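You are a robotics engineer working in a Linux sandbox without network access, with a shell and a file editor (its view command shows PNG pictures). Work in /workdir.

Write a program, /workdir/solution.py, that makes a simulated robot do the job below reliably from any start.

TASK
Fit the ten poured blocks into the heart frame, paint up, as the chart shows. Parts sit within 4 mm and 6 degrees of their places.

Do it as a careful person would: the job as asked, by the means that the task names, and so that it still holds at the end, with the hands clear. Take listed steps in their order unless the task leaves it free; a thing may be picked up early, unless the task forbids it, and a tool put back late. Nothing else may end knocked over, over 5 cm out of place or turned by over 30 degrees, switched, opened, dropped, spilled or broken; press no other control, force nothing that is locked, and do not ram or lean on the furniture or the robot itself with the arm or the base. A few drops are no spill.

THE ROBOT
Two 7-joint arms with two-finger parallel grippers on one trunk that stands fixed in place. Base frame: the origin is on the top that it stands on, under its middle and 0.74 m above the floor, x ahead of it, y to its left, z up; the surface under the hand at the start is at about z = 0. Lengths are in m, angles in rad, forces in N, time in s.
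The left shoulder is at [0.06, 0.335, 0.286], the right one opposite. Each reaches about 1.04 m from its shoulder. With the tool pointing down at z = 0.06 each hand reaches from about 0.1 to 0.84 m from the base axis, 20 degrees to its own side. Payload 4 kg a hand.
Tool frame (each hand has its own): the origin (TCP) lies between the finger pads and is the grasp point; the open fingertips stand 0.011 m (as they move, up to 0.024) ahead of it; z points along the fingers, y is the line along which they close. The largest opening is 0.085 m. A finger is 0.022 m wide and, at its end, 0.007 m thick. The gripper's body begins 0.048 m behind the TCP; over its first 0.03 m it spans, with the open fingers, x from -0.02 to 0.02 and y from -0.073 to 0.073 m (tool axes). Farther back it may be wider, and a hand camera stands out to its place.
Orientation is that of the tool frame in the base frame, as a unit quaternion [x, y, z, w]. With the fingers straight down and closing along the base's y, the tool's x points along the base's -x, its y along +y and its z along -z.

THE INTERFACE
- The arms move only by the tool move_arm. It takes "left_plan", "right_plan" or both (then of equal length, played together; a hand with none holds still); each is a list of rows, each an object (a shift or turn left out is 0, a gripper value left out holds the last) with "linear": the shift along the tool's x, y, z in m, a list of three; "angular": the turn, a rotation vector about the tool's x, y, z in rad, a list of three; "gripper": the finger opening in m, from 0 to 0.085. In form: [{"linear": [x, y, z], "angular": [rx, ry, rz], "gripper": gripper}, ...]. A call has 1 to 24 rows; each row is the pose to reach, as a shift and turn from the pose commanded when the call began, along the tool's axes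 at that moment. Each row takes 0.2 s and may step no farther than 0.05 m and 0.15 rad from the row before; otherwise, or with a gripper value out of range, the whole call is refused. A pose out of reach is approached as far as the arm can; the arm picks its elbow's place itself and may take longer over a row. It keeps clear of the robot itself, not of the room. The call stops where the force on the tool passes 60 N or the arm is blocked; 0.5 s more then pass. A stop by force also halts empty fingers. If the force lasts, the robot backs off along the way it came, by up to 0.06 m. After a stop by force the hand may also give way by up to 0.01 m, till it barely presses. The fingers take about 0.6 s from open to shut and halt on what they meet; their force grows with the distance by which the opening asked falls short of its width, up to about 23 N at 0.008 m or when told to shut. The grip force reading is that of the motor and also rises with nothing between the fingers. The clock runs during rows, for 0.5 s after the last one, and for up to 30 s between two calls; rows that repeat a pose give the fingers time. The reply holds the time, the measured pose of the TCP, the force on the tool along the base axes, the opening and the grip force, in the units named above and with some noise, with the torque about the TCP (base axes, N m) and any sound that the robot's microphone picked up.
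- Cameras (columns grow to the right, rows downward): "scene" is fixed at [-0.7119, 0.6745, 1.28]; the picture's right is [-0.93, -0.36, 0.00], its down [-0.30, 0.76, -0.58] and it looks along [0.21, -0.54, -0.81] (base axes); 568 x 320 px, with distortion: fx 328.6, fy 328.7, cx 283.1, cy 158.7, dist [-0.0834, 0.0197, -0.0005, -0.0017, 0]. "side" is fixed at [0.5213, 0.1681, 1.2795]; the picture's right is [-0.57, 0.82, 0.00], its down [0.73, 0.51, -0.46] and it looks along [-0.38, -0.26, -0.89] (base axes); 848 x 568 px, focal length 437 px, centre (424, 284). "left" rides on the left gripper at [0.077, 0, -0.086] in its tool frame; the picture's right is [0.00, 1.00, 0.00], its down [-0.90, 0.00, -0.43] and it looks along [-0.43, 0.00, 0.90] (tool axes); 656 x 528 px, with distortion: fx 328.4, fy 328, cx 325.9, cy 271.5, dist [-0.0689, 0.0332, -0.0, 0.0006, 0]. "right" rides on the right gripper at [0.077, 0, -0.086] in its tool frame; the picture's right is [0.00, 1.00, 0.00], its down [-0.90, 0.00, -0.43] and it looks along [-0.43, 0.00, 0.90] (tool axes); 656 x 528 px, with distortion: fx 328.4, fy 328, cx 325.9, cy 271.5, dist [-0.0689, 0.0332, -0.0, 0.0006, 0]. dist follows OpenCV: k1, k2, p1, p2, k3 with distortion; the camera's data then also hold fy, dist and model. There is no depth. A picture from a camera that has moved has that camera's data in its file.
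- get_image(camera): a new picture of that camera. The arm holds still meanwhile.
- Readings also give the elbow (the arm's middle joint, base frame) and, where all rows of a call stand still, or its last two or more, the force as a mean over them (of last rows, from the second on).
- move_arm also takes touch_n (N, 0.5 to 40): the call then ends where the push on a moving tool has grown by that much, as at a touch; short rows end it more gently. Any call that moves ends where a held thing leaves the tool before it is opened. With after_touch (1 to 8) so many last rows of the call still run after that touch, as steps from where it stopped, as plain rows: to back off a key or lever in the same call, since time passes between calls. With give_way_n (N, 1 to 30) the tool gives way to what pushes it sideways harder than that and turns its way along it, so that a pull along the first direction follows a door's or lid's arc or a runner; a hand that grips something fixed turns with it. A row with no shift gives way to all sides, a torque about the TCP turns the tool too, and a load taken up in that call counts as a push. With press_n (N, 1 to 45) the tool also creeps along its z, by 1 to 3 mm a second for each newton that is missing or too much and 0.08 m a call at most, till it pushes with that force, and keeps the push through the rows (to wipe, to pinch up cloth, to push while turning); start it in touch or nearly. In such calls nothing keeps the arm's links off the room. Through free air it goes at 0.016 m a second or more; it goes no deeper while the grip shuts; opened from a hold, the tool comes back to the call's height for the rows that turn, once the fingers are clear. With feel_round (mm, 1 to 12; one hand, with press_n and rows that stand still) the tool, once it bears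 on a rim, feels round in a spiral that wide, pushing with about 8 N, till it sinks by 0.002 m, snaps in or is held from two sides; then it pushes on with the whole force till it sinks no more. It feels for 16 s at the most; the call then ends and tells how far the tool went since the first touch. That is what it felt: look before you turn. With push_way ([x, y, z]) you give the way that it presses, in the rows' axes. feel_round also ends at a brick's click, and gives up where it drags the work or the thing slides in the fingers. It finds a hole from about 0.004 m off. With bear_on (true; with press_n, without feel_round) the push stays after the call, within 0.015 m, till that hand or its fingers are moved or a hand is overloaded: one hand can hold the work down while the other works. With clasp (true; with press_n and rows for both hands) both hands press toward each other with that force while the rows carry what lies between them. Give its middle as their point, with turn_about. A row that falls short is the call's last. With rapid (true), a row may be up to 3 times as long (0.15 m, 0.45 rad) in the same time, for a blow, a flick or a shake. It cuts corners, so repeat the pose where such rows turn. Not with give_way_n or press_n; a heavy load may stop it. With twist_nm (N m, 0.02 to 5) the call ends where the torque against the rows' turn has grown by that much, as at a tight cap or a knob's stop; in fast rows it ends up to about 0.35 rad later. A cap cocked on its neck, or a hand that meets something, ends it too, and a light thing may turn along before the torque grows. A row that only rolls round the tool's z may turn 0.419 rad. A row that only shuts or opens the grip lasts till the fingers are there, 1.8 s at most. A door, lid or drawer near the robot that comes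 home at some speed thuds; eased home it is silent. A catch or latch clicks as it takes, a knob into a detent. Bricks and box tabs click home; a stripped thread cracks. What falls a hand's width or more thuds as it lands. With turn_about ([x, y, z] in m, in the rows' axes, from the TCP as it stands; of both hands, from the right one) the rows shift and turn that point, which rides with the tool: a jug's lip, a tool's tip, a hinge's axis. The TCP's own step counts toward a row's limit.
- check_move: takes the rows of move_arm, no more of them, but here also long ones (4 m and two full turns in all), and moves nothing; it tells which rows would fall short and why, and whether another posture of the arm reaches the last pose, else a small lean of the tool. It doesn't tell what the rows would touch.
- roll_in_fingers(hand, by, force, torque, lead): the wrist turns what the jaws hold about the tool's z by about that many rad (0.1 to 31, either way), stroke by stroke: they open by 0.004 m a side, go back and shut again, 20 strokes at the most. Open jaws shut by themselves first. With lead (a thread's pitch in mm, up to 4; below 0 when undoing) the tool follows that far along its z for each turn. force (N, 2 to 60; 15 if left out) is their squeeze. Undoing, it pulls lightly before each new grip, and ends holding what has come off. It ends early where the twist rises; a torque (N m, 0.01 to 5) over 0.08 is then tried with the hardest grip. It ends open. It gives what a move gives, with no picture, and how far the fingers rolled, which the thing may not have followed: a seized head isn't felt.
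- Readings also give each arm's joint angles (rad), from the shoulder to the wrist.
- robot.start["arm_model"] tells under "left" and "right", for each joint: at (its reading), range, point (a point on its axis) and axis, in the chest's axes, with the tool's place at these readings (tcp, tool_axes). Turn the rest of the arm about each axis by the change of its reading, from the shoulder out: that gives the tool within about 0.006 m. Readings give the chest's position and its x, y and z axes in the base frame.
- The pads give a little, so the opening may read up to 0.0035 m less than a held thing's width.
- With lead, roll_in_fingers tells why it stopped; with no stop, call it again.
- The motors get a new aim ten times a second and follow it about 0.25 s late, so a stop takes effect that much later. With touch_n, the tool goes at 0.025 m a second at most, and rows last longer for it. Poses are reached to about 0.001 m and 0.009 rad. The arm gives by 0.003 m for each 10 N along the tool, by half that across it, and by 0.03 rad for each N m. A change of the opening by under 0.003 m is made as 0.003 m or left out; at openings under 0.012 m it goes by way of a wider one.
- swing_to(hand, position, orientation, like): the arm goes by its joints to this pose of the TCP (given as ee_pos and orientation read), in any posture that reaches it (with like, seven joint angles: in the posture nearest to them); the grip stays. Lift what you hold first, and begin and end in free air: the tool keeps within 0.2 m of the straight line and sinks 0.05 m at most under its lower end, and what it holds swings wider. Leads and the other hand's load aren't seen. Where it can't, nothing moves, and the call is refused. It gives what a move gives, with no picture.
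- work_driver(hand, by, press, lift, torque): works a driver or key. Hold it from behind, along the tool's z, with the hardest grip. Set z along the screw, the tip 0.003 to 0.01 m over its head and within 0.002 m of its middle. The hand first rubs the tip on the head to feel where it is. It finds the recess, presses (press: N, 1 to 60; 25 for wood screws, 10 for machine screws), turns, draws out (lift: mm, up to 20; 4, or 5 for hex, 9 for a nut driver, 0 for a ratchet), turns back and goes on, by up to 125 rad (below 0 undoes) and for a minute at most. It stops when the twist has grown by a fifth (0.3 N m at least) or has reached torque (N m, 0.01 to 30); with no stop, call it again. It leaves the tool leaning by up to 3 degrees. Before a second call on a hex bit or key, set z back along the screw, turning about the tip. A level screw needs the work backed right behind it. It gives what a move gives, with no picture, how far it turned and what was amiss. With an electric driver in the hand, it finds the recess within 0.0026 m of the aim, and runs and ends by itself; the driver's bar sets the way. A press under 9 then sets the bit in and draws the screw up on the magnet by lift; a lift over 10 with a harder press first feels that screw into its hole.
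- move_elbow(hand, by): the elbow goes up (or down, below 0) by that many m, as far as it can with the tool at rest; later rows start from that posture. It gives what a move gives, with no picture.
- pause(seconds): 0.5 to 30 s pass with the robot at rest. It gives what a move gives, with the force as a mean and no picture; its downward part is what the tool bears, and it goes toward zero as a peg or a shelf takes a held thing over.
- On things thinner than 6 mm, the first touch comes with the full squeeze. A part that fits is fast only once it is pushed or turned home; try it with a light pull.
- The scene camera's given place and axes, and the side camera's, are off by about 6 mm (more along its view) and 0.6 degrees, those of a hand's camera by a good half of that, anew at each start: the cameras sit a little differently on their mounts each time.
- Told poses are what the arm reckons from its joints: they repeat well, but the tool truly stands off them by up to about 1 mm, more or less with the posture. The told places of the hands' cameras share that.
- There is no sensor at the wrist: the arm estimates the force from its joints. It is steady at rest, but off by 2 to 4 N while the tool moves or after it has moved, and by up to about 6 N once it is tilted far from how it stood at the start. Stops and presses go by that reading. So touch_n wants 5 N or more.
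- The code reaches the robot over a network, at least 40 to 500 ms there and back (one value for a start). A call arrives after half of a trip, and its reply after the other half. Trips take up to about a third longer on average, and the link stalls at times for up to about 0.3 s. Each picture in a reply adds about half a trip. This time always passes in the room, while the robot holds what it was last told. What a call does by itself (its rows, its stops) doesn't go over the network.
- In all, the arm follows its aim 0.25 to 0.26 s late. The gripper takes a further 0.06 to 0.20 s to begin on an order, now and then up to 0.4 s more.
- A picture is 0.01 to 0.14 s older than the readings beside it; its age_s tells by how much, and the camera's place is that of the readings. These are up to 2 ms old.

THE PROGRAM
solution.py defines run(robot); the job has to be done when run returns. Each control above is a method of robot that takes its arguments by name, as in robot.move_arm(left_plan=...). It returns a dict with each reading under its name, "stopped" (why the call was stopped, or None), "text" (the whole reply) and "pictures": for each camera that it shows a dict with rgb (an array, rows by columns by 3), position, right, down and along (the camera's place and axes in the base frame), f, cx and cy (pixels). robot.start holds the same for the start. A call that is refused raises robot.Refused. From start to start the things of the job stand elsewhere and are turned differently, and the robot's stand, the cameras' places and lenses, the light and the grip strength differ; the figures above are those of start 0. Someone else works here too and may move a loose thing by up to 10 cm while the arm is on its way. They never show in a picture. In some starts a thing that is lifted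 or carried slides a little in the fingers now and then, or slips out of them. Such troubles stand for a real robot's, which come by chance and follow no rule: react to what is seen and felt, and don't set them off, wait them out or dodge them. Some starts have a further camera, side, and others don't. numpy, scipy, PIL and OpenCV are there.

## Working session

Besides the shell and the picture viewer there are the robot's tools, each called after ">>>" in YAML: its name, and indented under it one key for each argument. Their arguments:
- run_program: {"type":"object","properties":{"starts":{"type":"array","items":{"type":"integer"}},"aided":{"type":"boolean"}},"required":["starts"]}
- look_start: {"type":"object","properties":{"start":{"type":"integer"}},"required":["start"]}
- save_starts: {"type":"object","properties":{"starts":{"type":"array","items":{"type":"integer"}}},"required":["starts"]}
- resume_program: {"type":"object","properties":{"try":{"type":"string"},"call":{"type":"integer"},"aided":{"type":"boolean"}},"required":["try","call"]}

Start 0 reads:
t: 0.0
left_ee_pos: [0.4334, 0.1531, 0.2669]
left_orientation: [0.0, 1.0, 0.0, 0.0]
left_ft_force: [0.0, 0.0, 0.0]
left_ft_torque: [0.0, 0.0, 0.0]
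left_grip_width: 0.0851
left_finger_force: 0.1
left_joint angles: [-0.054, 0.367, -0.684, 1.632, 0.243, 1.229, 2.463]
left_elbow: [0.2071, 0.3451, 0.6799]
right_ee_pos: [0.4987, -0.3114, 0.2519]
right_orientation: [0.0, 1.0, 0.0, 0.0]
right_ft_force: [0.0, 0.0, 0.0]
right_ft_torque: [0.0, 0.0, 0.0]
right_grip_width: 0.0851
right_finger_force: 0.1
right_joint angles: [-0.595, 0.55, -1.009, 1.574, 0.48, 1.285, 2.656]
right_elbow: [0.2342, -0.4579, 0.6471]
chest position: [0.0002, -0.0003, 0.286]
chest axes: [[1.0, -0.0002, 0.0], [0.0002, 1.0, 0.0], [0.0, 0.0, 1.0]]
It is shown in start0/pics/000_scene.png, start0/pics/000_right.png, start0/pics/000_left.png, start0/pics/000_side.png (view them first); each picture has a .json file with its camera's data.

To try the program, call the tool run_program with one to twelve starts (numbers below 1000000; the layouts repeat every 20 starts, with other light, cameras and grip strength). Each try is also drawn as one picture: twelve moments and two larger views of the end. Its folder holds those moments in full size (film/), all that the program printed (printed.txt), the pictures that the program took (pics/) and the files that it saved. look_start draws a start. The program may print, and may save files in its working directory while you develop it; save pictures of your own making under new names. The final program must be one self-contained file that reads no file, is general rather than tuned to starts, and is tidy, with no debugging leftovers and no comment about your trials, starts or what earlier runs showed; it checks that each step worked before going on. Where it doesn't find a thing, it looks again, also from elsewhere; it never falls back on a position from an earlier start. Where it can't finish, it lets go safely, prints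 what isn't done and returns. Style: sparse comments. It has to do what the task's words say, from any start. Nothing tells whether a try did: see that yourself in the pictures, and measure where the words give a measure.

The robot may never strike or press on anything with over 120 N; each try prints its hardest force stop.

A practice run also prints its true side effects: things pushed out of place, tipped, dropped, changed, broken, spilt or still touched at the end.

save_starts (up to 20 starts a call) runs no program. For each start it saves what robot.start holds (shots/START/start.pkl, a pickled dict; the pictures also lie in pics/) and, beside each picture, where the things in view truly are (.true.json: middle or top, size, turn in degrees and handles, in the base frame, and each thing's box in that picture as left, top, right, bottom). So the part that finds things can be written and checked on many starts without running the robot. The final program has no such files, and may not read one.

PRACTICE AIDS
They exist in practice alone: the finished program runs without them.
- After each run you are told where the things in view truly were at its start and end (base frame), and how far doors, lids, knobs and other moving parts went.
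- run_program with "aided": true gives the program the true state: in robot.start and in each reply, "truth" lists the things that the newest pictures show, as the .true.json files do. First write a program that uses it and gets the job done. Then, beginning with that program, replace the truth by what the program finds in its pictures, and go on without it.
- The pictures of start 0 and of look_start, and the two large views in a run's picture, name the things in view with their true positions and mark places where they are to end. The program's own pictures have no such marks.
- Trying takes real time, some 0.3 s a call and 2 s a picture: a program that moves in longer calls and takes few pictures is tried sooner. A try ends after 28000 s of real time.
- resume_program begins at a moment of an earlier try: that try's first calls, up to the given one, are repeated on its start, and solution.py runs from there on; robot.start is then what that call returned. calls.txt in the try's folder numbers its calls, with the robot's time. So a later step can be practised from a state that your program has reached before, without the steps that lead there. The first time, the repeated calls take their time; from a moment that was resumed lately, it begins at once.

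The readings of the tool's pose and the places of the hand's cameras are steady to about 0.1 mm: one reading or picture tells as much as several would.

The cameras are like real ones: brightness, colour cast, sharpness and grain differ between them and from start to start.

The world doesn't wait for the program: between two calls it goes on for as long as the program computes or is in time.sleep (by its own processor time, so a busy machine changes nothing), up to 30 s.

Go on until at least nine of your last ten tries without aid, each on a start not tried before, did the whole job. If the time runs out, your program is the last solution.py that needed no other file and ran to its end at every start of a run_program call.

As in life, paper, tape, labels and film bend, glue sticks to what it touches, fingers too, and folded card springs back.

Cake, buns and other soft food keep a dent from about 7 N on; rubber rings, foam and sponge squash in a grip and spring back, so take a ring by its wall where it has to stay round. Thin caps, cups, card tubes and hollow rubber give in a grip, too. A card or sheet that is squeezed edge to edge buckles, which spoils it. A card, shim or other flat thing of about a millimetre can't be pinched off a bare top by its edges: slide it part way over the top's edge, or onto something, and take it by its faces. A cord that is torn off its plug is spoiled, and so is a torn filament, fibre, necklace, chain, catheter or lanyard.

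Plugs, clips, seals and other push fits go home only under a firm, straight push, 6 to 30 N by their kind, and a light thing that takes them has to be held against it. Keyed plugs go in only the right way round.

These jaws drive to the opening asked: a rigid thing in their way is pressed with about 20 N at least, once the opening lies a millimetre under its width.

```bash
cd /workdir; ls -laR . | head -50; cat start0/pics/*.json; nproc; free -g; python3 -c "import cv2, scipy, numpy; print(cv2.__version__, scipy.__version__, numpy.__version__)"
```

```text
.:
total 16
drwxr-xr-x  4 agent agent 4096 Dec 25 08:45 .
drwxr-xr-x 22 root  root  4096 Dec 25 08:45 ..
drwxr-xr-x  2 agent agent 4096 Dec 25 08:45 pics
drwxr-xr-x  3 agent agent 4096 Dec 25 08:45 start0

./pics:
total 8
drwxr-xr-x 2 agent agent 4096 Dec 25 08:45 .
drwxr-xr-x 4 agent agent 4096 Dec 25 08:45 ..

./start0:
total 12
drwxr-xr-x 3 agent agent 4096 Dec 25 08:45 .
drwxr-xr-x 4 agent agent 4096 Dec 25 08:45 ..
drwxr-xr-x 2 agent agent 4096 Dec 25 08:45 pics

./start0/pics:
total 1856
drwxr-xr-x 2 agent agent   4096 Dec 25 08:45 .
drwxr-xr-x 3 agent agent   4096 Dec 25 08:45 ..
-rw-r--r-- 1 agent agent    270 Jan  1  1970 000_left.json
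-rw-r--r-- 1 agent agent 413476 Jan  1  1970 000_left.png
-rw-r--r-- 1 agent agent    272 Jan  1  1970 000_right.json
-rw-r--r-- 1 agent agent 401361 Jan  1  1970 000_right.png
-rw-r--r-- 1 agent agent    276 Jan  1  1970 000_scene.json
-rw-r--r-- 1 agent agent 301394 Jan  1  1970 000_scene.png
-rw-r--r-- 1 agent agent    197 Jan  1  1970 000_side.json
-rw-r--r-- 1 agent agent 757020 Jan  1  1970 000_side.png
{"position": [0.357, 0.1539, 0.3539], "right": [0.0002, 1.0, 0.0011], "down": [0.9023, -0.0006, 0.4312], "along": [0.4312, 0.0009, -0.9023], "f": 328.4, "cx": 325.9, "cy": 271.5, "fy": 328.0, "dist": [-0.0689, 0.0332, -0.0, 0.0006, 0], "model": "radial", "age_s": 0.104}{"position": [0.4203, -0.3115, 0.3389], "right": [0.0005, 1.0, 0.0008], "down": [0.9024, -0.0008, 0.4309], "along": [0.4309, 0.0005, -0.9024], "f": 328.4, "cx": 325.9, "cy": 271.5, "fy": 328.0, "dist": [-0.0689, 0.0332, -0.0, 0.0006, 0], "model": "radial", "age_s": 0.099}{"position": [-0.7119, 0.6745, 1.28], "right": [-0.9315, -0.3638, 0.0], "down": [-0.2962, 0.7582, -0.5808], "along": [0.2113, -0.541, -0.814], "f": 328.6, "cx": 283.1, "cy": 158.7, "fy": 328.7, "dist": [-0.0834, 0.0197, -0.0005, -0.0017, 0], "model": "radial", "age_s": 0.101}{"position": [0.5213, 0.1681, 1.2795], "right": [-0.569, 0.8223, 0.0], "down": [0.7305, 0.5055, -0.4592], "along": [-0.3776, -0.2613, -0.8883], "f": 437.4, "cx": 424.0, "cy": 284.0, "age_s": 0.099}2
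               total        used        free      shared  buff/cache   available
Mem:               3           0           3           0           0           3
Swap:              0           0           0
4.12.0 1.16.1 2.3.5
```

View /workdir/start0/pics/000_scene.png

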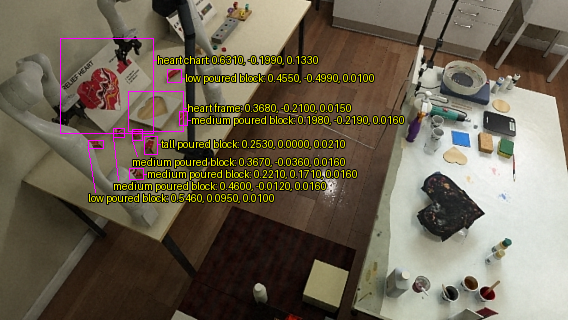

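View /workdir/start0/pics/000_right.png

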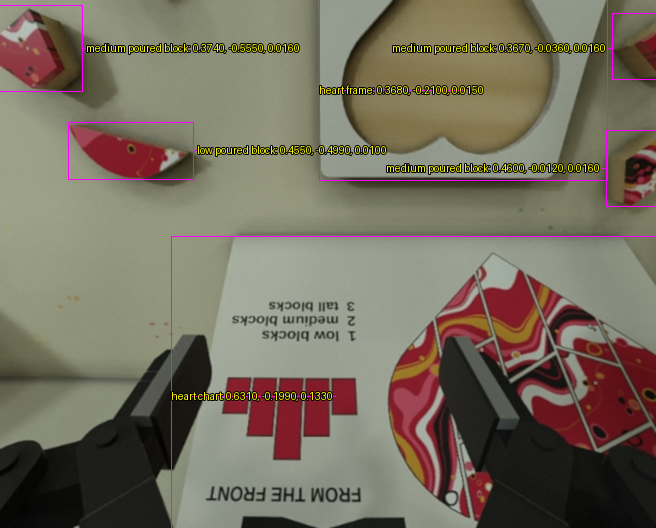

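View /workdir/start0/pics/000_left.png

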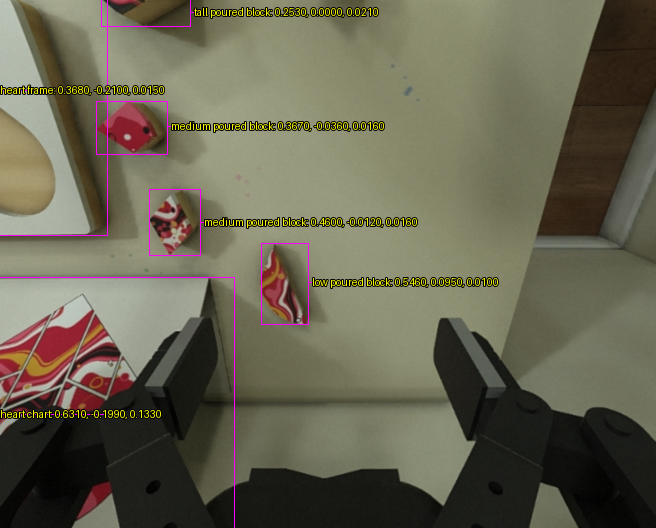

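View /workdir/start0/pics/000_side.png

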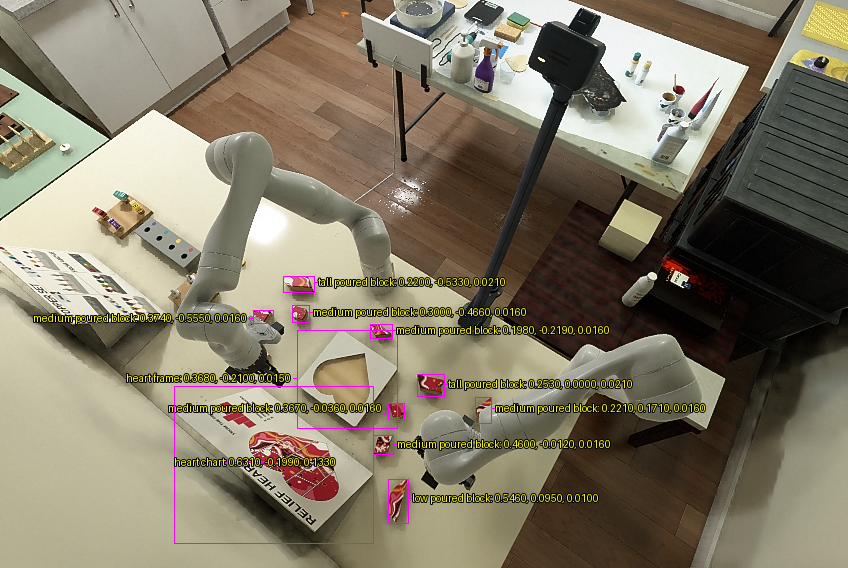

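>>> save_starts:
  starts: [0,1,2,3,4,5,6,7,8,9,10,11,12,13,14,15,16,17,18,19]

```text
shots/0: start.pkl, pics/000_scene.true.json, pics/000_right.true.json, pics/000_left.true.json, pics/000_side.true.json
shots/1: start.pkl, pics/000_scene.true.json, pics/000_right.true.json, pics/000_left.true.json, pics/000_side.true.json
shots/2: start.pkl, pics/000_scene.true.json, pics/000_right.true.json, pics/000_left.true.json, pics/000_side.true.json
shots/3: start.pkl, pics/000_scene.true.json, pics/000_right.true.json, pics/000_left.true.json, pics/000_side.true.json
shots/4: start.pkl, pics/000_scene.true.json, pics/000_right.true.json, pics/000_left.true.json, pics/000_side.true.json
shots/5: start.pkl, pics/000_scene.true.json, pics/000_right.true.json, pics/000_left.true.json, pics/000_side.true.json
shots/6: start.pkl, pics/000_scene.true.json, pics/000_right.true.json, pics/000_left.true.json, pics/000_side.true.json
shots/7: start.pkl, pics/000_scene.true.json, pics/000_right.true.json, pics/000_left.true.json, pics/000_side.true.json
shots/8: start.pkl, pics/000_scene.true.json, pics/000_right.true.json, pics/000_left.true.json, pics/000_side.true.json
shots/9: start.pkl, pics/000_scene.true.json, pics/000_right.true.json, pics/000_left.true.json, pics/000_side.true.json
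shots/10: start.pkl, pics/000_scene.true.json, pics/000_right.true.json, pics/000_left.true.json, pics/000_side.true.json
shots/11: start.pkl, pics/000_scene.true.json, pics/000_right.true.json, pics/000_left.true.json, pics/000_side.true.json
shots/12: start.pkl, pics/000_scene.true.json, pics/000_right.true.json, pics/000_left.true.json, pics/000_side.true.json
shots/13: start.pkl, pics/000_scene.true.json, pics/000_right.true.json, pics/000_left.true.json, pics/000_side.true.json
shots/14: start.pkl, pics/000_scene.true.json, pics/000_right.true.json, pics/000_left.true.json, pics/000_side.true.json
shots/15: start.pkl, pics/000_scene.true.json, pics/000_right.true.json, pics/000_left.true.json, pics/000_side.true.json
shots/16: start.pkl, pics/000_scene.true.json, pics/000_right.true.json, pics/000_left.true.json, pics/000_side.true.json
shots/17: start.pkl, pics/000_scene.true.json, pics/000_right.true.json, pics/000_left.true.json, pics/000_side.true.json
shots/18: start.pkl, pics/000_scene.true.json, pics/000_right.true.json, pics/000_left.true.json, pics/000_side.true.json
shots/19: start.pkl, pics/000_scene.true.json, pics/000_right.true.json, pics/000_left.true.json, pics/000_side.true.json
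```

```bash
cd /workdir; ls -la shots/0 shots/0/pics; cat shots/0/pics/000_side.true.json; echo; python3 -c "
import pickle
d=pickle.load(open('shots/0/start.pkl','rb'))
for k,v in d.items():
    if k=='pictures':
        for c,p in v.items(): print(c,{a:(b if a!='rgb' else b.shape) for a,b in p.items()})
    else: print(k,repr(v))
"
```

```text
shots/0:
total 3992
drwxr-xr-x  3 agent agent    4096 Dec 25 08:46 .
drwxr-xr-x 22 agent agent    4096 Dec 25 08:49 ..
drwxr-xr-x  2 agent agent    4096 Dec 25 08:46 pics
-rw-r--r--  1 agent agent 4073868 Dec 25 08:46 start.pkl

shots/0/pics:
total 1884
drwxr-xr-x 2 agent agent   4096 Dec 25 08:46 .
drwxr-xr-x 3 agent agent   4096 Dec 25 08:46 ..
-rw-r--r-- 1 agent agent    270 Jan  1  1970 000_left.json
-rw-r--r-- 1 agent agent 425109 Jan  1  1970 000_left.png
-rw-r--r-- 1 agent agent   1965 Jan  1  1970 000_left.true.json
-rw-r--r-- 1 agent agent    272 Jan  1  1970 000_right.json
-rw-r--r-- 1 agent agent 411449 Jan  1  1970 000_right.png
-rw-r--r-- 1 agent agent   1961 Jan  1  1970 000_right.true.json
-rw-r--r-- 1 agent agent    276 Jan  1  1970 000_scene.json
-rw-r--r-- 1 agent agent 297654 Jan  1  1970 000_scene.png
-rw-r--r-- 1 agent agent   2050 Jan  1  1970 000_scene.true.json
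-rw-r--r-- 1 agent agent    197 Jan  1  1970 000_side.json
-rw-r--r-- 1 agent agent 748081 Jan  1  1970 000_side.png
-rw-r--r-- 1 agent agent   2114 Jan  1  1970 000_side.true.json
{"time_s": 0.0, "things": [{"name": "heart frame", "centre": [0.368, -0.21, 0.015], "size": [0.216, 0.204, 0.029], "yaw": -89.0, "tilt": 0, "foot_top_z": [0.0, 0.029], "box": [297, 330, 397, 428]}, {"name": "low poured block", "centre": [0.455, -0.499, 0.01], "size": [0.035, 0.106, 0.02], "yaw": 166.0, "tilt": 0, "foot_top_z": [0.0, 0.02]}, {"name": "medium poured block", "centre": [0.221, 0.171, 0.016], "size": [0.035, 0.068, 0.031], "yaw": -110.0, "tilt": 0, "foot_top_z": [0.0, 0.031], "box": [475, 397, 491, 423]}, {"name": "medium poured block", "centre": [0.374, -0.555, 0.016], "size": [0.035, 0.057, 0.031], "yaw": -150.0, "tilt": 0, "foot_top_z": [0.0, 0.031], "box": [253, 310, 273, 323]}, {"name": "medium poured block", "centre": [0.367, -0.036, 0.016], "size": [0.035, 0.045, 0.031], "yaw": 33.0, "tilt": 0, "foot_top_z": [0.0, 0.031], "box": [388, 403, 404, 419]}, {"name": "tall poured block", "centre": [0.22, -0.533, 0.021], "size": [0.035, 0.095, 0.042], "yaw": 31.0, "tilt": 0, "foot_top_z": [0.0, 0.042], "box": [283, 276, 314, 292]}, {"name": "tall poured block", "centre": [0.253, 0.0, 0.021], "size": [0.035, 0.081, 0.042], "yaw": 22.0, "tilt": 0, "foot_top_z": [0.0, 0.042], "box": [417, 374, 444, 396]}, {"name": "medium poured block", "centre": [0.198, -0.219, 0.016], "size": [0.035, 0.066, 0.031], "yaw": -139.0, "tilt": 0, "foot_top_z": [0.0, 0.031], "box": [370, 324, 392, 338]}, {"name": "medium poured block", "centre": [0.46, -0.012, 0.016], "size": [0.035, 0.058, 0.031], "yaw": 109.0, "tilt": 0, "foot_top_z": [0.0, 0.031], "box": [373, 435, 393, 454]}, {"name": "medium poured block",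 "centre": [0.3, -0.466, 0.016], "size": [0.035, 0.051, 0.031], "yaw": 18.0, "tilt": 0, "foot_top_z": [0.0, 0.031], "box": [292, 305, 309, 322]}, {"name": "low poured block", "centre": [0.546, 0.095, 0.01], "size": [0.035, 0.106, 0.02], "yaw": -70.0, "tilt": 0, "foot_top_z": [0.0, 0.02], "box": [388, 479, 408, 523]}, {"name": "heart chart", "centre": [0.631, -0.199, 0.133], "size": [0.42, 0.193, 0.265], "yaw": -90.0, "tilt": 0, "foot_top_z": [0.0, 0.265], "box": [174, 386, 373, 543]}]}
stopped None
text 't: 0.0\nleft_ee_pos: [0.4334, 0.1531, 0.2669]\nleft_orientation: [0.0, 1.0, 0.0, 0.0]\nleft_ft_force: [0.0, 0.0, 0.0]\nleft_ft_torque: [0.0, 0.0, 0.0]\nleft_grip_width: 0.0851\nleft_finger_force: 0.1\nleft_joint angles: [-0.054, 0.367, -0.684, 1.632, 0.243, 1.229, 2.463]\nleft_elbow: [0.2071, 0.3451, 0.6799]\nright_ee_pos: [0.4987, -0.3114, 0.2519]\nright_orientation: [0.0, 1.0, 0.0, 0.0]\nright_ft_force: [0.0, 0.0, 0.0]\nright_ft_torque: [0.0, 0.0, 0.0]\nright_grip_width: 0.0851\nright_finger_force: 0.1\nright_joint angles: [-0.595, 0.55, -1.009, 1.574, 0.48, 1.285, 2.656]\nright_elbow: [0.2342, -0.4579, 0.6471]\nchest position: [0.0002, -0.0003, 0.286]\nchest axes: [[1.0, -0.0002, 0.0], [0.0002, 1.0, 0.0], [0.0, 0.0, 1.0]]'
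t 0.0
left_ee_pos [0.4334, 0.1531, 0.2669]
left_orientation [0.0, 1.0, 0.0, 0.0]
left_ft_force [0.0, 0.0, 0.0]
left_ft_torque [0.0, 0.0, 0.0]
left_grip_width 0.0851
left_finger_force 0.1
left_joint angles [-0.054, 0.367, -0.684, 1.632, 0.243, 1.229, 2.463]
left_elbow [0.2071, 0.3451, 0.6799]
right_ee_pos [0.4987, -0.3114, 0.2519]
right_orientation [0.0, 1.0, 0.0, 0.0]
right_ft_force [0.0, 0.0, 0.0]
right_ft_torque [0.0, 0.0, 0.0]
right_grip_width 0.0851
right_finger_force 0.1
right_joint angles [-0.595, 0.55, -1.009, 1.574, 0.48, 1.285, 2.656]
right_elbow [0.2342, -0.4579, 0.6471]
chest position [0.0002, -0.0003, 0.286]
chest axes [[1.0, -0.0002, 0.0], [0.0002, 1.0, 0.0], [0.0, 0.0, 1.0]]
scene {'position': array([-0.7119,  0.6745,  1.28  ]), 'right': array([-0.9315, -0.3638,  0.    ]), 'down': array([-0.2962,  0.7582, -0.5808]), 'along': array([ 0.2113, -0.541 , -0.814 ]), 'f': 328.6, 'cx': 283.1, 'cy': 158.7, 'fy': 328.7, 'dist': array([-0.0834,  0.0197, -0.0005, -0.0017,  0.    ]), 'model': 'radial', 'age_s': 0.101, 'rgb': (320, 568, 3)}
right {'position': array([ 0.4203, -0.3115,  0.3389]), 'right': array([5.e-04, 1.e+00, 8.e-04]), 'down': array([ 9.024e-01, -8.000e-04,  4.309e-01]), 'along': array([ 4.309e-01,  5.000e-04, -9.024e-01]), 'f': 328.4, 'cx': 325.9, 'cy': 271.5, 'fy': 328.0, 'dist': array([-0.0689,  0.0332, -0.    ,  0.0006,  0.    ]), 'model': 'radial', 'age_s': 0.099, 'rgb': (528, 656, 3)}
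left {'position': array([0.357 , 0.1539, 0.3539]), 'right': array([2.0e-04, 1.0e+00, 1.1e-03]), 'down': array([ 9.023e-01, -6.000e-04,  4.312e-01]), 'along': array([ 4.312e-01,  9.000e-04, -9.023e-01]), 'f': 328.4, 'cx': 325.9, 'cy': 271.5, 'fy': 328.0, 'dist': array([-0.0689,  0.0332, -0.    ,  0.0006,  0.    ]), 'model': 'radial', 'age_s': 0.104, 'rgb': (528, 656, 3)}
side {'position': array([0.5213, 0.1681, 1.2795]), 'right': array([-0.569 ,  0.8223,  0.    ]), 'down': array([ 0.7305,  0.5055, -0.4592]), 'along': array([-0.3776, -0.2613, -0.8883]), 'f': 437.4, 'cx': 424.0, 'cy': 284.0, 'age_s': 0.099, 'rgb': (568, 848, 3)}
arm_model {'left': {'at': [-0.05376, 0.36652, -0.68382, 1.63223, 0.24295, 1.22958, 2.46196], 'range': [[-3.05433, 3.05433], [-2.19911, 2.19911], [-3.05433, 3.05433], [0.03491, 2.53073], [-3.05433, 3.05433], [-2.04204, 2.04204], [-3.05433, 3.05433]], 'point': [[0.06, 0.33, -0.1283], [0.0597, 0.3354, 0.0], [0.1347, 0.3458, 0.1964], [0.2065, 0.3447, 0.3943], [0.3558, 0.2161, 0.326], [0.4333, 0.1533, 0.2905], [0.4332, 0.1532, 0.1231]], 'axis': [[0.0, 0.0, -1.0], [-0.0537, 0.9986, 0.0], [0.3579, 0.0192, 0.9336], [0.5474, 0.8056, -0.2265], [0.7331, -0.5922, -0.3346], [0.6285, 0.7778, 0.0003], [0.0002, 0.0002, -1.0]], 'slides': [False, False, False, False, False, False, False], 'tcp': [0.4333, 0.1532, -0.019], 'tool_axes': [[-1.0, 0.0, -0.0002], [0.0, 1.0, 0.0002], [0.0002, 0.0002, -1.0]]}, 'right': {'at': [-0.59533, 0.5503, -1.00897, 1.57464, 0.47944, 1.28474, 2.65674], 'range': [[-3.05433, 3.05433], [-2.19911, 2.19911], [-3.05433, 3.05433], [0.03491, 2.53073], [-3.05433, 3.05433], [-2.04204, 2.04204], [-3.05433, 3.05433]], 'point': [[0.06, -0.33, -0.1283], [0.057, -0.3345, 0.0], [0.1445, -0.4014, 0.1794], [0.2337, -0.4577, 0.3615], [0.4087, -0.3591, 0.3056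], [0.4985, -0.3116, 0.2757], [0.4985, -0.3115, 0.1082]], 'axis': [[0.0, 0.0, 1.0], [0.5608, 0.8279, 0.0], [-0.4329, 0.2933, -0.8524], [-0.2984, 0.8456, 0.4425], [-0.8489, -0.4471, 0.2819], [-0.466, 0.8848, 0.0], [-0.0002, -0.0001, 1.0]], 'slides': [False, False, False, False, False, False, False], 'tcp': [0.4985, -0.3114, -0.0338], 'tool_axes': [[-1.0, 0.0001, -0.0002], [0.0001, 1.0, 0.0001], [0.0002, 0.0001, -1.0]]}}
```

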